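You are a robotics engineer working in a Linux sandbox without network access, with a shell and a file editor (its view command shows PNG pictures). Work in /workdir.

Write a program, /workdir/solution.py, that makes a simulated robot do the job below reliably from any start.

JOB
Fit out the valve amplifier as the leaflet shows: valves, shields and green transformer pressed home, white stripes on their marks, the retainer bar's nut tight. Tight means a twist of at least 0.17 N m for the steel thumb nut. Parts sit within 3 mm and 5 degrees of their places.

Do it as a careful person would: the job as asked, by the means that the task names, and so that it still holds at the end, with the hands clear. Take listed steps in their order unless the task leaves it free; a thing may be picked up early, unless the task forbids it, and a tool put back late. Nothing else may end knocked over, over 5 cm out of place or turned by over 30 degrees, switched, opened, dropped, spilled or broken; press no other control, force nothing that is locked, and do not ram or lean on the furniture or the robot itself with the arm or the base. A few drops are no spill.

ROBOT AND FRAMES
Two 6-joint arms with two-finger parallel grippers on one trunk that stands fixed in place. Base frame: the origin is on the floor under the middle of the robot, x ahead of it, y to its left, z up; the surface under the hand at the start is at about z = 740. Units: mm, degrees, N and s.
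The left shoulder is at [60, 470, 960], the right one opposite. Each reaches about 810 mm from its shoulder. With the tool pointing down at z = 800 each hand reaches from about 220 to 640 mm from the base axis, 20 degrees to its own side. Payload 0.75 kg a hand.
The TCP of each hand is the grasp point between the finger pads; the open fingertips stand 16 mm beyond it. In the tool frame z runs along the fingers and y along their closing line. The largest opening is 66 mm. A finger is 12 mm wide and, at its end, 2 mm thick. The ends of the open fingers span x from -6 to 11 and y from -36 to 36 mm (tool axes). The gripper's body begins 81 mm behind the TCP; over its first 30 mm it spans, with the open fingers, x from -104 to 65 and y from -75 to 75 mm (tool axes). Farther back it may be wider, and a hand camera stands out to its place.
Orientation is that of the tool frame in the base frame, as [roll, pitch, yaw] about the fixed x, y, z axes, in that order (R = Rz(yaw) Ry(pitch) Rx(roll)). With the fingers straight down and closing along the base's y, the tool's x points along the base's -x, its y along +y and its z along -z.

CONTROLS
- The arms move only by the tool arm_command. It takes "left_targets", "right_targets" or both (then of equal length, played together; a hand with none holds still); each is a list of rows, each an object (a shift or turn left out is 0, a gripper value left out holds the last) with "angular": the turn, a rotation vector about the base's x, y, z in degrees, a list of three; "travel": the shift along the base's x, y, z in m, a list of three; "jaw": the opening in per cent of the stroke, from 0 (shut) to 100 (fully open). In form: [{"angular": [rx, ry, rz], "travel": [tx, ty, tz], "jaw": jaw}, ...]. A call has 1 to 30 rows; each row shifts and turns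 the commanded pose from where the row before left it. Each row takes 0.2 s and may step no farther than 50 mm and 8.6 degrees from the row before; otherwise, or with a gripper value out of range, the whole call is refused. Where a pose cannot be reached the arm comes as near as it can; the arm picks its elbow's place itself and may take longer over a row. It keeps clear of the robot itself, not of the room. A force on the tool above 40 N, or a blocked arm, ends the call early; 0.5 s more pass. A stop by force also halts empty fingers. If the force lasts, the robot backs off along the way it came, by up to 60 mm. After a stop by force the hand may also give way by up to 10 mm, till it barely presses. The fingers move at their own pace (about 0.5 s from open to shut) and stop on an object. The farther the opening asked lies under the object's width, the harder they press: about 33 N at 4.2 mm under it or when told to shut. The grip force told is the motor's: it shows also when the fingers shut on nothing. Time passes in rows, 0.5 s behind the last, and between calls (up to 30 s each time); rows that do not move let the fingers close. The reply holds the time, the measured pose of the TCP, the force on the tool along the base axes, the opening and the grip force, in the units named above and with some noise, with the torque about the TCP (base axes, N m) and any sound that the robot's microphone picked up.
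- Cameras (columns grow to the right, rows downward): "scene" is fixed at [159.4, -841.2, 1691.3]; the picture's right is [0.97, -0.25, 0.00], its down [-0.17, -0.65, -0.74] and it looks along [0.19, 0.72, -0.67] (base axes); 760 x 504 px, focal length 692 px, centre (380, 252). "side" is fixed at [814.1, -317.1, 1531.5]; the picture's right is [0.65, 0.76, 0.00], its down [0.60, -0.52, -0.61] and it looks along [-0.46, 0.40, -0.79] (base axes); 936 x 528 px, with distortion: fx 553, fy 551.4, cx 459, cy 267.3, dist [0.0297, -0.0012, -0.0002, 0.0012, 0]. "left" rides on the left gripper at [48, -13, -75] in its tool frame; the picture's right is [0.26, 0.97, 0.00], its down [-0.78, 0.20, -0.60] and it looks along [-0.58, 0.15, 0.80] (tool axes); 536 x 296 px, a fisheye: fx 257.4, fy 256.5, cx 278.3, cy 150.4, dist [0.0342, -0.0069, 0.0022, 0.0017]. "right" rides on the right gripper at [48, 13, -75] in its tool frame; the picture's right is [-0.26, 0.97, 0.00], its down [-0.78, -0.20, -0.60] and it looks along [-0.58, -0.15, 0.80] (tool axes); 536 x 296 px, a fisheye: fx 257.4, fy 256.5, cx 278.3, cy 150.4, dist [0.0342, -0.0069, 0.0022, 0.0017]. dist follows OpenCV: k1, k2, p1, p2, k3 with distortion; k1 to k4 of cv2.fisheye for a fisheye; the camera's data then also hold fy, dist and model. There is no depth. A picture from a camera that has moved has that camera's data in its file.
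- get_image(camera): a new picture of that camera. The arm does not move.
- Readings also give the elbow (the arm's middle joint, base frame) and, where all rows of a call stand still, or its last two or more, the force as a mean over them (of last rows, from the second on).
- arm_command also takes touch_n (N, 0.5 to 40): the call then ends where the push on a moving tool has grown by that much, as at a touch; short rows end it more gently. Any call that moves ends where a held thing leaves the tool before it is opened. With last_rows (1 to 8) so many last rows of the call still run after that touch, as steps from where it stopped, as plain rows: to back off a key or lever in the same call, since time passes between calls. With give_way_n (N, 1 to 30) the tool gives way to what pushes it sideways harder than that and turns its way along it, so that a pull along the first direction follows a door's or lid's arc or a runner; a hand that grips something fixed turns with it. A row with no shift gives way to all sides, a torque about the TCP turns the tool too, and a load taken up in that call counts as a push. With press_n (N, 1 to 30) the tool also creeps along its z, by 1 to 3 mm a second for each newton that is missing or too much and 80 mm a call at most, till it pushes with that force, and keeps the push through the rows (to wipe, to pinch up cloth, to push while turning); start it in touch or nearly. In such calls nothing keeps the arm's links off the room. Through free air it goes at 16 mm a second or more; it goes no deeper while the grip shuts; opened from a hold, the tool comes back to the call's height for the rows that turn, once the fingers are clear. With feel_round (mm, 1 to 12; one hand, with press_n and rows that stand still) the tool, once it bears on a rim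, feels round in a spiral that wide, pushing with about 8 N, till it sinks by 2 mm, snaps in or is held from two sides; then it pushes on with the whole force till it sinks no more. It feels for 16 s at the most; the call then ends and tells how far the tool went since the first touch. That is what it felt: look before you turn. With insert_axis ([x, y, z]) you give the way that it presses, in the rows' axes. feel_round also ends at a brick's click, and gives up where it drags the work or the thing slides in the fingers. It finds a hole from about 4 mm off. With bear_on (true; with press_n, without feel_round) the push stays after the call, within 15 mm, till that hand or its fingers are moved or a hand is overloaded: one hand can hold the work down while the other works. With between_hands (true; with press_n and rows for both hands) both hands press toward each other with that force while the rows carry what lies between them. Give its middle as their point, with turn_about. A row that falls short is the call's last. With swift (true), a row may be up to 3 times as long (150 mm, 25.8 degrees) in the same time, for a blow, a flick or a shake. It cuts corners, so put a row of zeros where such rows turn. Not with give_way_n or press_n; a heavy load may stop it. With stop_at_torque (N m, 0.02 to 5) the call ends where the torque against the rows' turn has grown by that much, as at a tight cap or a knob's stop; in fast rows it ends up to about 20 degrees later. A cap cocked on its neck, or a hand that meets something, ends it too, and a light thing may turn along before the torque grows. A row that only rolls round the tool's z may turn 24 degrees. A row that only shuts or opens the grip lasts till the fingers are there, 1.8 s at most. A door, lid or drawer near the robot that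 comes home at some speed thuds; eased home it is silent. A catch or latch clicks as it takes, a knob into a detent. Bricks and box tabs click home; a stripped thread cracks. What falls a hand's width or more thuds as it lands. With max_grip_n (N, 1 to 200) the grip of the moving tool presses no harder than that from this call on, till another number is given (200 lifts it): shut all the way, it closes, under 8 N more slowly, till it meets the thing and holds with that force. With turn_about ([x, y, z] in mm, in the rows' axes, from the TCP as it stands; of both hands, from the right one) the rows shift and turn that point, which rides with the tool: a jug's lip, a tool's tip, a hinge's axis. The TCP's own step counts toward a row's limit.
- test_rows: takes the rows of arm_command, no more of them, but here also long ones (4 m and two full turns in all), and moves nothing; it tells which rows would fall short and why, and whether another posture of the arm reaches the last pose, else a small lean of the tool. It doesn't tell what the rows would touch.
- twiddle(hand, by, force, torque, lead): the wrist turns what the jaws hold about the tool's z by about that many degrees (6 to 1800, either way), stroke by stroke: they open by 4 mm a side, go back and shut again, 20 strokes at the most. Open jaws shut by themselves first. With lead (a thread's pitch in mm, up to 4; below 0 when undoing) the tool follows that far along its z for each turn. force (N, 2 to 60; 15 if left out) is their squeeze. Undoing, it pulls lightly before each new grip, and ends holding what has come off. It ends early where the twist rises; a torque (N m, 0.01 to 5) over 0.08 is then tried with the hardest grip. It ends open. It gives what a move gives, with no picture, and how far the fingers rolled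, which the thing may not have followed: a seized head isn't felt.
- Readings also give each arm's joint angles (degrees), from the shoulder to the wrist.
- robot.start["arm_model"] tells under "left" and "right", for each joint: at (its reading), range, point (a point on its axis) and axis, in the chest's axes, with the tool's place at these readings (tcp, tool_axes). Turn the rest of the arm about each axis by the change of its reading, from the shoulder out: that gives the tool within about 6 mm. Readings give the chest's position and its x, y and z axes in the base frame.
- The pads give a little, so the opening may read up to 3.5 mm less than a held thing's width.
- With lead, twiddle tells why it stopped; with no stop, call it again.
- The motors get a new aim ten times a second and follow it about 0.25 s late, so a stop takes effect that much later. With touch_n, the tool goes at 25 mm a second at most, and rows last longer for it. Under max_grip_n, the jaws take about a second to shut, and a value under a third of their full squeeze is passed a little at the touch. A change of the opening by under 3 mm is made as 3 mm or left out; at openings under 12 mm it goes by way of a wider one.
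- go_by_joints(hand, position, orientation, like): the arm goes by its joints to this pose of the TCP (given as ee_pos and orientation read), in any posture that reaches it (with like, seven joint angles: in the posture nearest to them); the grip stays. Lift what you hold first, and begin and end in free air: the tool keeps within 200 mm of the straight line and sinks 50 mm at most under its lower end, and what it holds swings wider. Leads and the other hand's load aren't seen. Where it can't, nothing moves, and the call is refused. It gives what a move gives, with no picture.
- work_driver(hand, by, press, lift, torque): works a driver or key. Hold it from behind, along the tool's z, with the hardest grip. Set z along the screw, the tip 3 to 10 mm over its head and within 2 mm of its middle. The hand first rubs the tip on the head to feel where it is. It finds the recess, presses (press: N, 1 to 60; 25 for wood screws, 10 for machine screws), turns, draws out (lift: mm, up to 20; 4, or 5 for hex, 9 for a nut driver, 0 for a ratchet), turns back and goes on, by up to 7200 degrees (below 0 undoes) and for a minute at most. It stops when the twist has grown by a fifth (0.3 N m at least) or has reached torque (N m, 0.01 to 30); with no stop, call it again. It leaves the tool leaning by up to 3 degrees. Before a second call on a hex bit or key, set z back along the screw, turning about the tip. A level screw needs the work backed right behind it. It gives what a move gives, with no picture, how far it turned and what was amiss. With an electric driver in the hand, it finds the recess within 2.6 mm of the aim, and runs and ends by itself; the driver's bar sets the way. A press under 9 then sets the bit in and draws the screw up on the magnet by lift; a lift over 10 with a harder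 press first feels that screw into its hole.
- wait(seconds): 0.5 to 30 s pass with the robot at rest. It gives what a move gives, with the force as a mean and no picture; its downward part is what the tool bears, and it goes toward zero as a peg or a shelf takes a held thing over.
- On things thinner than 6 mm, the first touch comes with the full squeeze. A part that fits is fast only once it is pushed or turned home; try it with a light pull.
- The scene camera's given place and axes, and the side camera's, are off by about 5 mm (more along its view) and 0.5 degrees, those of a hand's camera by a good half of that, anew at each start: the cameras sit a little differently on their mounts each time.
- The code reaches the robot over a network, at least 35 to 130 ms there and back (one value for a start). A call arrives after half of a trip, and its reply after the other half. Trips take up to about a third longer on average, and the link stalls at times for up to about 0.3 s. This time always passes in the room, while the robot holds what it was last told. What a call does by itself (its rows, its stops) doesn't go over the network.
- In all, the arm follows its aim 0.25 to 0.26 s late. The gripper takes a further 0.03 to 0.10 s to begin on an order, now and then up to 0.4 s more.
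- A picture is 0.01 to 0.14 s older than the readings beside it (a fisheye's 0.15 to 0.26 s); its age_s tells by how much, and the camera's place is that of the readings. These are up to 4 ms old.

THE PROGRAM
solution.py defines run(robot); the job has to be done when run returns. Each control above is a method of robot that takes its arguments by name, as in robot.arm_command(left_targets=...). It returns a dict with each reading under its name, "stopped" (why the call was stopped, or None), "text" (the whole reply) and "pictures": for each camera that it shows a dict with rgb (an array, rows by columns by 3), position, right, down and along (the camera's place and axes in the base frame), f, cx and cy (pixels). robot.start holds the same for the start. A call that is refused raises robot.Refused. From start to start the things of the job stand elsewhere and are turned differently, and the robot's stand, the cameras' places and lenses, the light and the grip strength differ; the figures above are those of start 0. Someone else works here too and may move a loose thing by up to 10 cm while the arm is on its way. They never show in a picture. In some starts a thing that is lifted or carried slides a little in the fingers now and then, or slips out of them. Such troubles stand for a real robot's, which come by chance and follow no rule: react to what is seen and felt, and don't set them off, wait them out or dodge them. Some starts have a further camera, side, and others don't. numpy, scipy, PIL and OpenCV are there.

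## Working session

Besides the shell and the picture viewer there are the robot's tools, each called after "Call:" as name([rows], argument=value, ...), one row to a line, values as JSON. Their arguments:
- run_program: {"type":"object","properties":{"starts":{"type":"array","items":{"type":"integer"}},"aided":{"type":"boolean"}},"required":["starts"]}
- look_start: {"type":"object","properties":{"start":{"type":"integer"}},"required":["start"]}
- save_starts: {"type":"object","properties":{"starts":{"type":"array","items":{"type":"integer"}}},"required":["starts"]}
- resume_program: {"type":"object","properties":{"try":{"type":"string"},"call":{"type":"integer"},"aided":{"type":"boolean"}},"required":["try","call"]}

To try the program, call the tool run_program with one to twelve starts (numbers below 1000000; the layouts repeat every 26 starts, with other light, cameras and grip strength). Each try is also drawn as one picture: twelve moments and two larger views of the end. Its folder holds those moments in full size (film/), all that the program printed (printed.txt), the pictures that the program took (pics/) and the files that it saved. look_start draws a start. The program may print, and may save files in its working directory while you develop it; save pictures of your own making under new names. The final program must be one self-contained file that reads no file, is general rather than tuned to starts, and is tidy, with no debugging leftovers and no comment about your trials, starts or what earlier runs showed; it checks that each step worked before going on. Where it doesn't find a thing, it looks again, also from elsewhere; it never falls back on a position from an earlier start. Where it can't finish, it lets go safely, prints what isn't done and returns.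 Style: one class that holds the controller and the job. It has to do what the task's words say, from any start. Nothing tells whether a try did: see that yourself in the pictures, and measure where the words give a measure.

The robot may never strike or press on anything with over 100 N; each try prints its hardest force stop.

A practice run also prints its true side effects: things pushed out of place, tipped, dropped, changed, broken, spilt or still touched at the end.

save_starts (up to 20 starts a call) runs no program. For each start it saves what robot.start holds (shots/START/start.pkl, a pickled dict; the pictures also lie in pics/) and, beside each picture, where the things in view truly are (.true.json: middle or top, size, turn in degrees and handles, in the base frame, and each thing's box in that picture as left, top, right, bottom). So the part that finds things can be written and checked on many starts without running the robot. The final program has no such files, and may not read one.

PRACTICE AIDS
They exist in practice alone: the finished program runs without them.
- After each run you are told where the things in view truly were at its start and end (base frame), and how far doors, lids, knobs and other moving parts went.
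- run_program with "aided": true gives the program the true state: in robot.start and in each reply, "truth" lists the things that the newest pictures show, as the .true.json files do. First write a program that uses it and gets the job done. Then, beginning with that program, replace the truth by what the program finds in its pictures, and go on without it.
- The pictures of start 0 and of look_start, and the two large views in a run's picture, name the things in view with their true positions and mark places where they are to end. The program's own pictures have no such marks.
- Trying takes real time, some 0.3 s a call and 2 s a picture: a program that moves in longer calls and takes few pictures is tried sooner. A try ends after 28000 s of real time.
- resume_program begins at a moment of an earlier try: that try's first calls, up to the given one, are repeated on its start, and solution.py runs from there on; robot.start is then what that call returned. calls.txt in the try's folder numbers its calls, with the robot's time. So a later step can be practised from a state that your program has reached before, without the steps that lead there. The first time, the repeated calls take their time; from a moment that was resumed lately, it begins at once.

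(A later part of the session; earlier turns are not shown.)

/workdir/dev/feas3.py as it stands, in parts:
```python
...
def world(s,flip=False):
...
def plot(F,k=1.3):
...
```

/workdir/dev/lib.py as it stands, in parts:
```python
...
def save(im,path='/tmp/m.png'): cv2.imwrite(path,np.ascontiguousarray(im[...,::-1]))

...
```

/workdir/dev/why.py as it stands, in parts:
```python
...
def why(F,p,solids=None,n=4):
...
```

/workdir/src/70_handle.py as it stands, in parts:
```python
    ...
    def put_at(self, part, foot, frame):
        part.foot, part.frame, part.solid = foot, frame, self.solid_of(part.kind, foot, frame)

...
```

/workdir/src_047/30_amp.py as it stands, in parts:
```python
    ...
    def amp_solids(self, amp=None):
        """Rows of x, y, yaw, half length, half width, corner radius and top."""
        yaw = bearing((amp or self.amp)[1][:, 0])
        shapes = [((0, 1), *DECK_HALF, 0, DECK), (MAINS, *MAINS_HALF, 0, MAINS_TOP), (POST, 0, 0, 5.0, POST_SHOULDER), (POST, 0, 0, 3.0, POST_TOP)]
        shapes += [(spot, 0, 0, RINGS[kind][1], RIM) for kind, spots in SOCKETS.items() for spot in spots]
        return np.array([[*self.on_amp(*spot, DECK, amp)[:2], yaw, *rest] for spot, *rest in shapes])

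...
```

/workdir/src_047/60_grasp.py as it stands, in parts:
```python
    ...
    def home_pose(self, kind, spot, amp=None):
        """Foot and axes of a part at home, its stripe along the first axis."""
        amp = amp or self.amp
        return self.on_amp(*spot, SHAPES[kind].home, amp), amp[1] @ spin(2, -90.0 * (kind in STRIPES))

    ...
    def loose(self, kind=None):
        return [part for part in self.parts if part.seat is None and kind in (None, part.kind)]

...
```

```bash
cd /workdir/dev; export PYTHONPATH=$PYTHONPATH:.; cat > t36.py <<'E'
from why import *
ims=[]
for s in (3,6,10,1,15,14):
    F=world(s); im=plot(F,.85); cv2.putText(im,f'{s} mid {F.middle:.0f} back {F.back:.0f}',(5,15),0,.5,(0,0,0)); ims.append(im)
save(np.vstack([np.hstack(ims[:3]),np.hstack(ims[3:])]))
F=world(3); why(F,F.loose('nut')[0]); print([(p.kind,p.foot.round()) for p in F.parts]); print(F.amp_solids()[:2],F.fixtures)
F=world(6); why(F,max(F.loose('small'),key=lambda p:p.foot[0])); why(F,max(F.loose('large'),key=lambda p:p.foot[0])); print([(p.kind,p.foot.round()) for p in F.parts]); print(F.amp_solids()[:2],F.fixtures)
F=world(10); p=F.loose('large')[0]; F.put_at(p,*F.home_pose('large',(74.,41.))); p.seat=(74.,41.); why(F,p,np.vstack([F.amp_solids(),*F.fixtures]),8); print(p.foot,F.amp_solids()[:4])
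E
python3 t36.py
```

```text
nut left merit -15.5 grip 0 lean 20.0 z [ 0.2  -0.28 -0.94] y [0.81 0.59 0.  ] stretch 592 j [ 26.  67.  36.  11.  59. -33.] finger 4.7 [502. 114. 790.] body -5.5 [541. 192. 850.] [ 62. -24. -92.] room f 4.7 b 17.9 clear -11.5
nut left merit -16.1 grip 0 lean 25.0 z [ 0.41  0.1  -0.91] y [-0.23  0.97  0.  ] stretch 593 j [ 34.  68.  35. -21.  61.  55.] finger 4.5 [502. 114. 790.] body -5.8 [541. 192. 850.] [ 20.  57. -95.] room f 4.5 b 10.4 clear -11.8
nut left merit -16.3 grip 0 lean 25.0 z [ 0.25 -0.34 -0.91] y [0.81 0.59 0.  ] stretch 577 j [ 25.  63.  47.  16.  50. -37.] finger 2.8 [502. 114. 790.] body -9.2 [541. 192. 850.] [ 20. -57. -95.] room f 2.8 b 10.4 clear -15.2
nut left merit -18.5 grip 0 lean 25.0 z [ 0.2  -0.37 -0.91] y [0.88 0.48 0.  ] stretch 583 j [ 24.  65.  43.  19.  54. -46.] finger 2.8 [502. 114. 790.] body -10.2 [541. 192. 850.] [ 20. -57. -82.] room f 2.8 b 10.4 clear -16.2
[('bar', array([335., -82., 752.])), ('large', array([310., 113., 740.])), ('large', array([ 341., -179.,  740.])), ('small', array([ 651., -103.,  740.])), ('small', array([640., 157., 754.])), ('small', array([ 678., -163.,  740.])), ('green', array([656., -10., 740.])), ('shield', array([348., 191., 740.])), ('shield', array([363., 247., 740.])), ('shield', array([370.,  15., 740.])), ('nut', array([635., 158., 740.]))]
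[[502.   114.   -89.   111.7   74.5    0.   790.  ]
 [540.65 191.69 -89.    31.    28.     0.   850.  ]] [array([335. , -82. ,   5. ,  24. ,  19.5,   0. , 760. ]), array([518., -81., -90.,  55., 105.,   0., 762.]), array([380., 313., -90.,  19.,  19.,   0., 765.]), array([460., 313., -94.,  19.,  19.,   0., 790.])]
small left merit -38.4 grip 0 lean 130.0 z [ 0.58 -0.4  -0.71] y [ 0.16  0.91 -0.38] stretch 584 j [ 42.  69.  43. -13.  24.  50.] finger -11.6 [526. 155. 790.] body -23.6 [526. 155. 790.] [ 20.  76. -68.] room f -11.6 b -23.6 clear -29.6
small left merit -41.9 grip 0 lean -140.0 z [ 0.73 -0.3  -0.62] y [-0.17 -0.95  0.26] stretch 577 j [ 46.  69.  47. -53.  24. -95.] finger -10.5 [526. 155. 790.] body -27.9 [526. 155. 790.] [-20. -76. -68.] room f -10.5 b -27.9 clear -33.9
small left merit -42.4 grip 0 lean -130.0 z [ 0.58 -0.4  -0.71] y [-0.16 -0.91  0.38] stretch 581 j [  43.   69.   44.  -15.   23. -128.] finger -15.1 [526. 155. 790.] body -27.2 [526. 155. 790.] [-20. -76. -68.] room f -15.1 b -27.2 clear -33.2
small left merit -43.1 grip 0 lean 135.0 z [ 0.65 -0.39 -0.65] y [ 0.16  0.91 -0.38] stretch 576 j [ 43.  68.  48. -31.  19.  68.] finger -14.3 [526. 155. 790.] body -28.9 [526. 155. 790.] [ 20.  76. -68.] room f -14.3 b -28.9 clear -34.9
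small right merit -25.4 grip 0 lean 130.0 z [ 0.7   0.27 -0.66] y [0.15 0.85 0.5 ] stretch 579 j [ 45.  68.  46. -44.  27.  99.] finger -16.8 [528. -61. 762.] body -7.4 [528. -61. 762.] [ 20. -76. -68.] room f -0.5 b 20.6 clear -16.8
small right merit -25.5 grip 0 lean 120.0 z [ 0.57  0.34 -0.75] y [0.15 0.85 0.5 ] stretch 587 j [ 42.  69.  40. -15.  30.  71.] finger -16.1 [528. -61. 762.] body 1.5 [528. -61. 762.] [ 20. -76. -68.] room f -0.1 b 29.5 clear -16.1
small right merit -26.1 grip 0 lean 125.0 z [ 0.64  0.3  -0.71] y [0.15 0.85 0.5 ] stretch 582 j [ 44.  68.  44. -29.  27.  84.] finger -17.3 [528. -61. 762.] body -2.8 [528. -61. 762.] [ 20. -76. -68.] room f -0.3 b 25.2 clear -17.3
small right merit -26.3 grip 0 lean 120.0 z [ 0.58  0.43 -0.69] y [0.14 0.78 0.61] stretch 572 j [ 41.  66.  50. -11.  18.  70.] finger -17.5 [528. -61. 762.] body -11.1 [528. -61. 762.] [ 20. -76. -68.] room f -1.5 b 16.9 clear -17.5
large left merit -5.9 grip 1 lean 40.0 z [ 0.63 -0.14 -0.77] y [0.22 0.98 0.  ] stretch 595 j [ 39.  68.  33. -24.  44.  39.] finger 19.3 [526. 155. 790.] body 5.4 [569. 122. 884.] [ 20.  38. -95.] room f 19.3 b 28.8 clear -0.6
large left merit -6.1 grip 0 lean 45.0 z [ 0.58 -0.41 -0.71] y [0.57 0.82 0.  ] stretch 570 j [35. 62. 51.  1. 22. -1.] finger 0.3 [572.  85. 802.] body 1.4 [566. 158. 802.] [ 62.  24. -81.] room f 1.9 b 5.5 clear -4.6
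large left merit -6.6 grip 1 lean 50.0 z [ 0.32 -0.69 -0.64] y [0.91 0.42 0.  ] stretch 585 j [ 27.  66.  42.  48.  40. -67.] finger 5.8 [572.  85. 802.] body 4.6 [569. 122. 884.] [ 20. -38. -95.] room f 8.0 b 12.2 clear -1.4
large left merit -6.9 grip 1 lean 45.0 z [ 0.58 -0.41 -0.71] y [0.57 0.82 0.  ] stretch 570 j [35. 60. 51.  1. 24. -1.] finger 12.0 [526. 155. 790.] body 1.4 [569. 122. 884.] [ 62.   8. -70.] room f 12.0 b 20.5 clear -4.6
[('bar', array([ 341., -123.,  752.])), ('large', array([647.,  65., 740.])), ('large', array([313.,  41., 740.])), ('small', array([583.,  -0., 750.])), ('small', array([ 378., -136.,  750.])), ('small', array([376.,  -1., 751.])), ('green', array([449., -80., 750.])), ('shield', array([368., 260., 740.])), ('shield', array([349., 184., 740.])), ('shield', array([403.,  75., 740.])), ('nut', array([362.,  26., 740.]))]
[[526.   155.   -85.   111.7   74.5    0.   790.  ]
 [559.14 235.19 -85.    31.    28.     0.   850.  ]] [array([ 341. , -123. ,    2. ,   24. ,   19.5,    0. ,  760. ]), array([528., -61., -98.,  55., 105.,   0., 762.]), array([380., 313., -90.,  19.,  19.,   0., 765.]), array([460., 313., -94.,  19.,  19.,   0., 790.])]
large left merit 3.0 grip 2 lean 55.0 z [ 0.72 -0.38 -0.57] y [0.47 0.88 0.  ] stretch 587 j [ 44.  62.  40. -29.  27.  36.] finger 11.2 [594.  -7. 884.] body 21.0 [483.  18. 850.] [ 62. -24. -81.] room f 40.0 b 40.0 clear 11.2
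large left merit 1.6 grip 2 lean 55.0 z [ 0.77 -0.29 -0.57] y [0.35 0.94 0.  ] stretch 595 j [ 46.  65.  33. -37.  35.  47.] finger 15.9 [594.  -7. 884.] body 20.5 [594.  -7. 905.] [  0.   0. -68.] room f 40.0 b 40.0 clear 14.5
large left merit 0.4 grip 2 lean 60.0 z [ 0.76 -0.41 -0.5 ] y [0.47 0.88 0.  ] stretch 578 j [ 44.  60.  47. -45.  20.  52.] finger 11.3 [594.  -7. 884.] body 13.8 [483.  18. 850.] [ 62. -24. -92.] room f 40.0 b 40.0 clear 7.8
large left merit 0.3 grip 1 lean 50.0 z [ 0.62 -0.44 -0.64] y [0.58 0.81 0.  ] stretch 594 j [42. 65. 34. -9. 32. 12.] finger 6.9 [594.  -7. 884.] body 12.3 [594.  -7. 905.] [-20. -19. -68.] room f 40.0 b 40.0 clear 6.3
large left merit 0.2 grip 2 lean 60.0 z [ 0.81 -0.3  -0.5 ] y [0.35 0.94 0.  ] stretch 586 j [ 46.  63.  41. -52.  29.  62.] finger 15.9 [594.  -7. 884.] body 13.8 [483.  18. 850.] [ 62. -24. -92.] room f 40.0 b 40.0 clear 7.8
large left merit -0.5 grip 2 lean 55.0 z [ 0.67 -0.48 -0.57] y [0.58 0.81 0.  ] stretch 583 j [ 42.  61.  43. -14.  22.  16.] finger 6.7 [594.  -7. 884.] body 21.9 [483.  18. 850.] [ 62. -24. -81.] room f 40.0 b 40.0 clear 6.7
large left merit -0.9 grip 2 lean 50.0 z [ 0.62 -0.44 -0.64] y [0.58 0.81 0.  ] stretch 595 j [42. 64. 33. -9. 33. 11.] finger 6.9 [594.  -7. 884.] body 20.9 [594.  -7. 905.] [  0. -19. -68.] room f 40.0 b 40.0 clear 6.9
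large left merit -1.1 grip 2 lean 60.0 z [ 0.71 -0.5  -0.5 ] y [0.58 0.81 0.  ] stretch 573 j [ 42.  59.  49. -25.  13.  28.] finger 6.5 [594.  -7. 884.] body 14.4 [483.  18. 850.] [ 62. -24. -92.] room f 40.0 b 40.0 clear 6.5
large right merit 0.4 grip 0 lean 60.0 z [ 0.83  0.25 -0.5 ] y [-0.29  0.96  0.  ] stretch 569 j [ 45.  61.  52. -67.  26.  80.] finger 2.2 [594.  -7. 884.] body 12.3 [483.  18. 850.] [ 62.  24. -92.] room f 34.4 b 32.4 clear 2.2
large right merit 0.0 grip 0 lean 55.0 z [ 0.78  0.24 -0.57] y [-0.29  0.96  0.  ] stretch 577 j [ 45.  61.  47. -50.  30.  63.] finger 2.1 [594.  -7. 884.] body 12.4 [483.  18. 850.] [ 62.  24. -92.] room f 34.0 b 40.0 clear 2.1
large right merit -0.1 grip 0 lean 65.0 z [ 0.87  0.26 -0.42] y [-0.29  0.96  0.  ] stretch 562 j [ 46.  60.  55. -85.  26.  98.] finger 2.3 [594.  -7. 884.] body 10.0 [483.  18. 850.] [ 20.  76. -82.] room f 34.9 b 24.1 clear 2.3
large right merit -0.4 grip 2 lean 60.0 z [ 0.85  0.14 -0.5 ] y [-0.17  0.99  0.  ] stretch 581 j [ 47.  61.  44. -61.  37.  76.] finger 6.5 [594.  -7. 884.] body 14.4 [483.  18. 850.] [ 62.  24. -92.] room f 40.0 b 40.0 clear 6.5
large right merit -0.8 grip 2 lean 55.0 z [ 0.81  0.14 -0.57] y [-0.17  0.99  0.  ] stretch 589 j [ 46.  63.  38. -48.  41.  64.] finger 6.7 [594.  -7. 884.] body 21.9 [483.  18. 850.] [ 62.  24. -81.] room f 40.0 b 40.0 clear 6.7
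large right merit -1.6 grip 1 lean 60.0 z [ 0.83  0.25 -0.5 ] y [-0.29  0.96  0.  ] stretch 568 j [ 45.  59.  52. -65.  27.  77.] finger 2.2 [594.  -7. 884.] body 12.3 [483.  18. 850.] [ 62.  24. -92.] room f 40.0 b 40.0 clear 2.2
large right merit -1.7 grip 1 lean 55.0 z [ 0.81  0.14 -0.57] y [-0.17  0.99  0.  ] stretch 589 j [ 46.  64.  39. -50.  40.  66.] finger 6.7 [594.  -7. 884.] body 10.0 [483.  18. 850.] [ 62.  24. -92.] room f 40.0 b 40.0 clear 4.0
large right merit -1.7 grip 1 lean 55.0 z [ 0.78  0.24 -0.57] y [-0.29  0.96  0.  ] stretch 577 j [ 45.  60.  47. -48.  31.  61.] finger 2.1 [594.  -7. 884.] body 14.1 [594.  -7. 905.] [-20.  19. -68.] room f 40.0 b 40.0 clear 2.1
[630.1  -15.67 791.5 ] [[549.   -38.   -13.   111.7   74.5    0.   790.  ]
 [482.97  18.3  -13.    31.    28.     0.   850.  ]
 [594.05  -7.35 -13.     0.     0.     5.   884.  ]
 [594.05  -7.35 -13.     0.     0.     3.   905.  ]]
```

View /tmp/m.png

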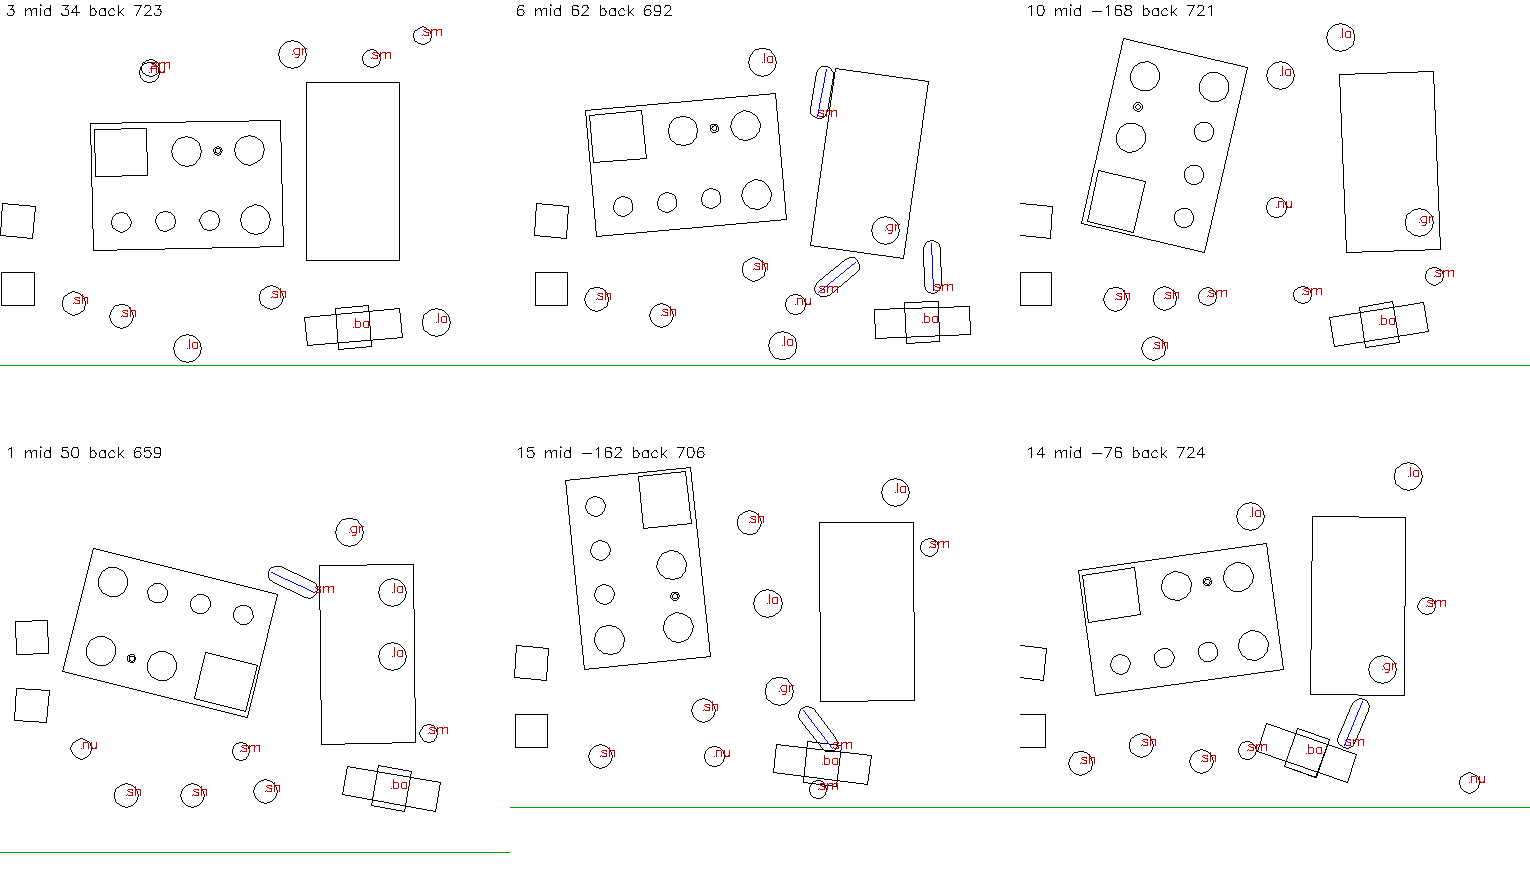

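```bash
cd /workdir; grep -v "^dump\|settle" runs/047_start37/printed.txt | cut -c1-200 | sed -n 1,150p
```

```text
  #67 read_stripe(0) doubt 7.2 dir 77.6 true (79.0, 0)
  #67 read_stripe(0) doubt inf dir -1.7 true (96.0, 0)
  #67 read_stripe(0) doubt 4.4 dir -85.0 true (-85.0, 0)
  #67 take_stock(0) bar[307.,-83.,751.]1.11 green[316.,54.,739.]1.23 large[622.,-147.,740.]1.15 large[373.,113.,740.]1.10 shield[370.,221.,740.]1.13 shield[309.,256.,739.]1.13 shield[359.,166.,739.]1.
  #67 next_move(0) ==== large (74.0, 41.0): large at [622.,-147.,740.] right merit 6.5 lean 25 head 43 h 59 aside [403.,39.,740.] t 80
  #70 confirm(0) v0 score 0.92 moved [-0.4,0.6,-0.3] z 740.0 tilt [-0.,-0.1]
  #78 confirm(0) v1 score 1.18 moved [0.1,0.1,-0.2] z 739.8 tilt [-0.,-0.3]
  #78 read_stripe(0) doubt inf dir -1.7 true (96.0, 0)
  #82 inspect(1) v2 share 0.75/0.68 change [0.3,-0.,-0.7,-0.2,-0.1] gap 31.2
  #84 inspect(1) v3 share 0.75/0.75 change [0.4,-0.1,-0.5,-0.1,-0.1] gap 31.2
  #89 touch_down(4) [0.6,0.8,13.]
  #92 advance(25) state vaam:822/-65
  #92 next_move(0) ==== large (74.0, 41.0): large at [404.,40.,741.] left merit 6.1 lean 40 head 30 h 74 aside None t 140
  #97 confirm(0) v0 score 0.66 moved [-0.3,0.8,-1.] z 740.0 tilt [-0.1,0.4]
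  #103 confirm(0) v1 score 0.96 moved [-0.6,-0.4,0.7] z 740.6 tilt [-0.2,0.3]
  #103 read_stripe(0) doubt inf dir 7.5 true (107.0, 0)
  #106 inspect(1) v2 share 0.68/0.68 change [0.1,0.5,0.2,0.1,-0.] gap 31.2
  #108 inspect(1) v3 share 0.73/0.73 change [0.,-0.6,-0.4,0.,-0.] gap 31.2
  #108 sight_again(0) fit 0.73 share 0.89 n 68 off [-1.,0.,0.6] [0.1,0.,0.] | true-est (tool x,y,z) [-0.6,-0.7,0.1] tilt 13 est [12.,0.1]
  #110 inspect(1) v4 share 0.53/0.50 change [-0.1,0.3,0.2,-0.7,0.] gap 31.2
  #110 sight_again(0) fit 0.50 share 0.90 n 70 off [-1.,0.1,0.8] [0.1,0.1,-0.] | true-est (tool x,y,z) [-0.6,-0.9,-0.6] tilt 1 est [-0.3,0.7]
  #111 aim_over(0) [0.9,-0.8,5.8]
  #113 touch_down(2) [0.2,-0.3,-0.5]
  #116 touch_down(3) [0.6,-0.2,2.5]
  #117 inspect(1) v5 share 0.50/0.53 change [-0.,0.,0.,-0.2,0.] gap 31.2
  #117 read_stripe(0) doubt inf dir -86.9 true (12.0, 1)
  #118 swivel(1) -24.0 turn 43.5 off [-0.4,0.3,-0.] Tz 0.23
  #132 regrip(14) 52 gap 31.6
  #133 swivel(1) -40.5 turn 2.8 off [-0.5,1.7,1.5] Tz 0.19
  #143 regrip(10) 45 gap 31.6
  #144 inspect(1) v6 share 0.53/0.71 change [0.,0.4,0.6,-2.2,-0.] gap 31.6
  #144 read_stripe(0) doubt inf dir -151.7 true (-51.0, 2)
  #145 swivel(1) -52.0 turn -49.4 off [-1.,0.4,-0.] Tz 0.21
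  #156 regrip(11) 52 gap 32.0
  #157 inspect(1) v7 share 0.71/0.58 change [0.1,1.1,0.9,-2.,-0.] gap 32.0
  #157 read_stripe(0) doubt inf dir 156.0 true (-103.0, 4)
  #158 swivel(1) -51.5 turn -100.9 off [1.1,0.9,0.7] Tz 0.23
  #168 regrip(10) 52 gap 32.0
  #169 inspect(1) v8 share 0.58/0.56 change [-0.,1.,0.4,-0.3,0.] gap 32.0
  #169 read_stripe(0) doubt inf dir 104.6 true (-155.0, 4)
  #170 inspect(1) v9 share 0.56/0.48 change [-0.,0.7,0.4,-0.2,0.] gap 32.0
  #170 read_stripe(0) doubt inf dir 104.6 true (-155.0, 4)
  #171 inspect(1) v10 share 0.48/0.64 change [-0.,1.,0.7,-0.9,0.1] gap 32.0
  #171 read_stripe(0) doubt inf dir 104.6 true (-155.0, 4)
  #172 inspect(1) v11 share 0.64/0.56 change [-0.1,1.,0.5,-0.3,0.] gap 32.0
  #172 read_stripe(0) doubt inf dir 104.6 true (-155.0, 4)
  #182 regrip(10) -51 gap 31.6
  #183 inspect(1) v12 share 0.56/0.45 change [0.,-1.1,0.4,-0.5,0.] gap 31.6
  #183 read_stripe(0) doubt inf dir 104.6 true (-155.0, 1)
  advance raised: the stripe of the large valve could not be brought to its mark
large valve: the stripe of the large valve could not be brought to its mark
  #185 inspect(1) v13 share 0.62/0.68 change [0.1,-0.4,0.2,-0.6,-0.1] gap 31.6
  #187 inspect(1) v0 share 0.61/0.55 change [0.1,-0.3,-0.8,-0.5,-0.] gap 31.6
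  #187 sight_again(0) fit 0.55 share 0.92 n 71 off [-1.3,0.2,0.8] [0.2,0.1,-0.1] | true-est (tool x,y,z) [0.1,-0.1,0.2] tilt 11 est [11.8,-0.4]
  #189 inspect(1) v1 share 0.74/0.71 change [-0.,0.3,0.,-0.1,-0.] gap 31.6
  #189 sight_again(0) fit 0.71 share 0.92 n 72 off [-1.4,0.1,0.8] [0.3,0.,0.] | true-est (tool x,y,z) [0.3,-0.9,-0.5] tilt 1 est [0.,-0.3]
  #195 aim_over(2) [1.3,0.1,5.6]
  #200 touch_down(5) [-0.2,2.4,-4.1]
  #202 touch_down(2) [0.4,-0.6,2.7]
  #203 inspect(1) v2 share 0.71/0.57 change [0.1,0.,0.1,-0.7,-0.] gap 31.6
  #203 read_stripe(0) doubt inf dir 123.5 true (-137.0, 2)
  #204 inspect(1) v3 share 0.57/0.60 change [0.1,0.,0.1,-0.6,-0.] gap 31.6
  #204 read_stripe(0) doubt inf dir 123.5 true (-137.0, 2)
  #205 inspect(1) v4 share 0.60/0.55 change [0.1,0.2,0.2,-1.,-0.] gap 31.6
  #205 read_stripe(0) doubt 0.9 dir 122.0 true (-137.0, 2)
  #206 swivel(1) 30.0 turn -53.5 off [1.3,0.6,3.1] Tz -0.25
  #216 regrip(10) -56 gap 31.6
  #217 swivel(1) 53.5 turn 0.8 off [0.8,0.5,0.9] Tz -0.46
  #218 swivel(1) -0.8 turn -0.3 off [-0.7,2.3,1.] Tz -0.23
  #219 inspect(1) v5 share 0.55/0.71 change [-0.,0.4,-0.7,-0.6,0.] gap 31.6
  #219 read_stripe(0) doubt 1.2 dir -154.8 true (-51.0, 2)
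  #221 touch_down(2) [-1.,2.2,2.3]
   STOPPED 227 stopped in row 3 (left hand): the force on the tool passed its limit at 40 N (the readings
  #227 press(6) False [-2.3,3.5,0.1] turn -1.8 from -0.6
  advance raised: the large valve did not snap in
large valve: the large valve did not snap in
  #229 inspect(1) v6 share 0.62/0.68 change [0.,-0.1,0.1,0.3,0.] gap 31.6
  #231 inspect(1) v0 share 0.71/0.71 change [0.1,0.3,0.1,-1.9,-0.] gap 31.6
  #238 touch_down(6) [2.2,-2.1,13.7]
  #241 advance(12) state vaam:822/-65
  #241 next_move(0) ==== large (74.0, 41.0): large at [373.,113.,740.] left merit 5.9 lean 40 head 5 h 74 aside None t 343
  #244 confirm(0) v0 score 0.78 moved [-1.2,0.4,-0.3] z 739.9 tilt [-0.2,0.]
  #251 confirm(0) v1 score 0.86 moved [-0.3,-0.6,1.5] z 741.3 tilt [-0.,0.1]
  #251 read_stripe(0) doubt 4.4 dir -85.0 true (-85.0, 0)
  #255 inspect(1) v2 share 0.75/0.75 change [0.,-0.1,-0.2,0.7,-0.] gap 31.6
  #257 inspect(1) v3 share 0.65/0.65 change [0.,0.3,-0.6,0.7,-0.] gap 31.2
  #257 sight_again(0) fit 0.65 share 0.90 n 61 off [-0.9,-0.4,0.6] [0.3,-0.2,0.2] | true-est (tool x,y,z) [-0.6,-0.4,-1.] tilt 12 est [11.6,-0.]
  #259 inspect(1) v4 share 0.50/0.52 change [-0.1,0.2,-0.7,-0.6,0.] gap 31.2
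  #259 sight_again(0) fit 0.52 share 0.90 n 63 off [-0.9,-0.3,0.9] [0.3,-0.1,0.1] | true-est (tool x,y,z) [-0.1,0.,-0.6] tilt 1 est [-0.1,1.3]
  #266 aim_over(5) [1.4,-1.,6.]
  #268 touch_down(2) [-1.3,-1.,-4.1]
  #270 touch_down(2) [0.4,-0.2,2.6]
  #271 inspect(1) v5 share 0.52/0.35 change [-0.,0.1,-0.8,-0.2,0.] gap 31.2
  #271 read_stripe(0) doubt 4.4 dir -154.1 true (-159.0, 2)
  #272 swivel(1) -24.0 turn -24.0 off [-0.5,1.2,0.3] Tz 0.24
  #284 regrip(12) 48 gap 31.6
  #285 swivel(1) -33.5 turn -57.4 off [-0.1,1.5,0.3] Tz 0.16
  #294 regrip(9) 34 gap 31.6
  #295 inspect(1) v6 share 0.35/0.66 change [0.1,0.4,0.2,0.1,-0.] gap 31.6
  #295 read_stripe(0) doubt 0.9 dir 146.3 true (145.0, 1)
  #307 regrip(12) -48 gap 31.6
  #308 swivel(1) 50.0 turn -8.8 off [2.3,0.3,-0.1] Tz -0.20
  #318 regrip(10) -21 gap 31.6
  #319 swivel(1) 8.8 turn 0.1 off [-0.7,-0.3,-0.2] Tz -0.06
  #320 inspect(1) v7 share 0.66/0.68 change [0.,0.1,0.5,1.7,0.] gap 31.6
  #320 read_stripe(0) doubt 1.4 dir -154.3 true (-153.0, 2)
  #322 touch_down(2) [1.,1.5,2.]
   HEARD 325 ['heard: snap']
  #325 press(3) True [2.8,3.,-1.6] turn 0.3 from 0.2
  #330 sight_again(0) fit 0.68 share 0.79 n 99 off [-0.4,0.6,-0.2] [-0.1,-0.3,0.]
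  #330 read_stripe(0) doubt 1.8 dir -150.6 true (-153.0, 0)
  #330 stripe_miss(2) 3.9 fit 0.81 true 2.0
  #333 sight_again(0) fit 0.81 share 0.74 n 86 off [-0.3,-0.2,1.4] [-0.2,0.8,-0.4]
  #338 sight_again(0) fit 0.81 share 0.70 n 101 off [-0.4,-0.2,1.6] [-0.1,0.8,-0.3]
  #338 read_stripe(0) doubt 1.4 dir -154.5 true (-153.0, 0)
   HEARD 341 ['heard: pop']
   SUSPECTS [('large', (74.0, 41.0))]
  #341 swivel(1) -3.9 turn -3.8 off [-0.4,0.1,0.3] Tz 0.11
  #343 touch_down(2) [-0.,-0.2,2.3]
   HEARD 347 ['heard: snap']
  #347 press(4) True [-0.3,0.8,-0.] turn -4.7 from -3.8
  #352 sight_again(0) fit 0.81 share 0.73 n 91 off [-0.7,0.4,-0.] [0.2,-0.4,0.1]
  #352 read_stripe(0) doubt 1.5 dir -155.3 true (-157.0, 0)
  #352 stripe_miss(2) -0.9 fit 0.85 true -2.0
  #352 advance(111) state vaam:822/-65 lava:840/-67
  #352 next_move(0) ==== green (80.0, -41.0): green at [316.,54.,739.] left merit 8.8 lean 30 head -110 h 54 aside None t 504
  #355 confirm(0) v0 score 1.20 moved [-0.7,-0.7,0.6] z 739.9 tilt [-0.1,0.]
  #361 confirm(0) v1 score 1.22 moved [-0.6,0.3,-1.4] z 738.5 tilt [0.2,-0.]
  #361 read_stripe(0) doubt 0.9 dir 78.7 true (79.0, 0)
  #364 inspect(1) v2 share 0.86/0.89 change [0.3,-0.1,0.9,0.2,-0.1] gap 31.6
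  #366 inspect(1) v3 share 0.86/0.86 change [0.1,0.2,0.1,0.4,-0.] gap 31.6
  #366 sight_again(0) fit 0.86 share 0.92 n 163 off [-1.2,0.,0.1] [0.1,-0.1,0.] | true-est (tool x,y,z) [-1.4,-0.2,1.] tilt 1 est [0.9,-0.1]
  #368 inspect(1) v4 share 0.89/0.89 change [-0.,0.9,-0.1,-0.6,-0.] gap 31.6
  #368 sight_again(0) fit 0.89 share 0.89 n 239 off [-1.,0.1,0.2] [0.2,-0.2,-0.1] | true-est (tool x,y,z) [-1.,-0.7,0.8] tilt 1 est [-0.2,1.2]
  #377 aim_over(5) [0.,-0.2,1.5]
  #380 touch_down(3) [-1.,-1.3,3.7]
  #382 seek(2) True [0.4,-0.5,-1.9]
  #386 touch_down(4) [2.1,-0.8,1.3]
  #387 inspect(1) v5 share 0.89/0.91 change [-0.,0.3,-0.2,-0.3,-0.] gap 31.6
  #387 read_stripe(0) doubt 0.9 dir 168.0 true (168.0, 3)
  #388 swivel(1) 37.4 turn 0.5 off [0.6,1.4,-0.1] Tz -0.19
  #389 inspect(1) v6 share 0.91/0.94 change [-0.,1.,-0.4,-0.1,-0.] gap 31.6
  #389 read_stripe(0) doubt 0.9 dir -153.7 true (-154.0, 2)
  #391 touch_down(2) [0.6,2.4,1.5]
   HEARD 394 ['heard: snap']
  #394 press(3) True [-0.8,3.8,-2.6] turn 1.5 from 0.8
  #399 sight_again(0) fit 0.94 share 0.74 n 164 off [-0.8,0.4,0.1] [-0.1,-0.2,-0.]
  #399 read_stripe(0) doubt 1.5 dir -152.8 true (-154.0, 0)
  #399 stripe_miss(2) 1.7 fit 0.88 true 1.0
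  #399 advance(47) state vaam:822/-65 lava:840/-67 grtr:823/-64
```

```bash
cd /workdir/dev; export PYTHONPATH=$PYTHONPATH:.; cat vz.py; python3 vz.py 5 047_start37/m2:5,6,7,8,12 047_start37/m3:2,3,4,5,6
```

```text
from lib import *
# zoomed crops of logged views: run/dump:idx ...
ims=[];lab=[]; cache={}
for a in sys.argv[2:]:
    p,i=a.split(':')
    if p not in cache: cache={p:get(glob.glob('/workdir/runs/'+p+'.pkl')[0])}
    F,d=cache[p]
    for j in i.split(','):
        v=d['views'][int(j)]; kind,foot,frame=v.held; c=foot+frame[:,2]*SHAPES[kind].height/2
        uv=F.project(v,c[None])[0]; h=int(max(45,1.0*SHAPES[kind].height*257/np.linalg.norm(c-v.place))); k=440/(2*h)
        M=np.array([[k,0,220-k*uv[0]],[0,k,220-k*uv[1]]]); im=cv2.warpAffine((255*np.clip(v.rgb/240,0,1)**.75).astype(np.uint8),M,(440,440),flags=cv2.INTER_CUBIC)
        E=Fitter.outline(kind,(v.place-foot)@frame)
        for q in np.vstack([Fitter.project(v,foot+p_[x]@frame.T) for p_,_,_,x in E]): cv2.circle(im,tuple(np.rint(M@[*q,1]).astype(int).tolist()),1,(255,0,255),-1)
        ims.append(im); lab.append(p.split('/')[-1]+':'+j)
mont(ims,'/tmp/m.png',int(sys.argv[1]),1,lab)
```

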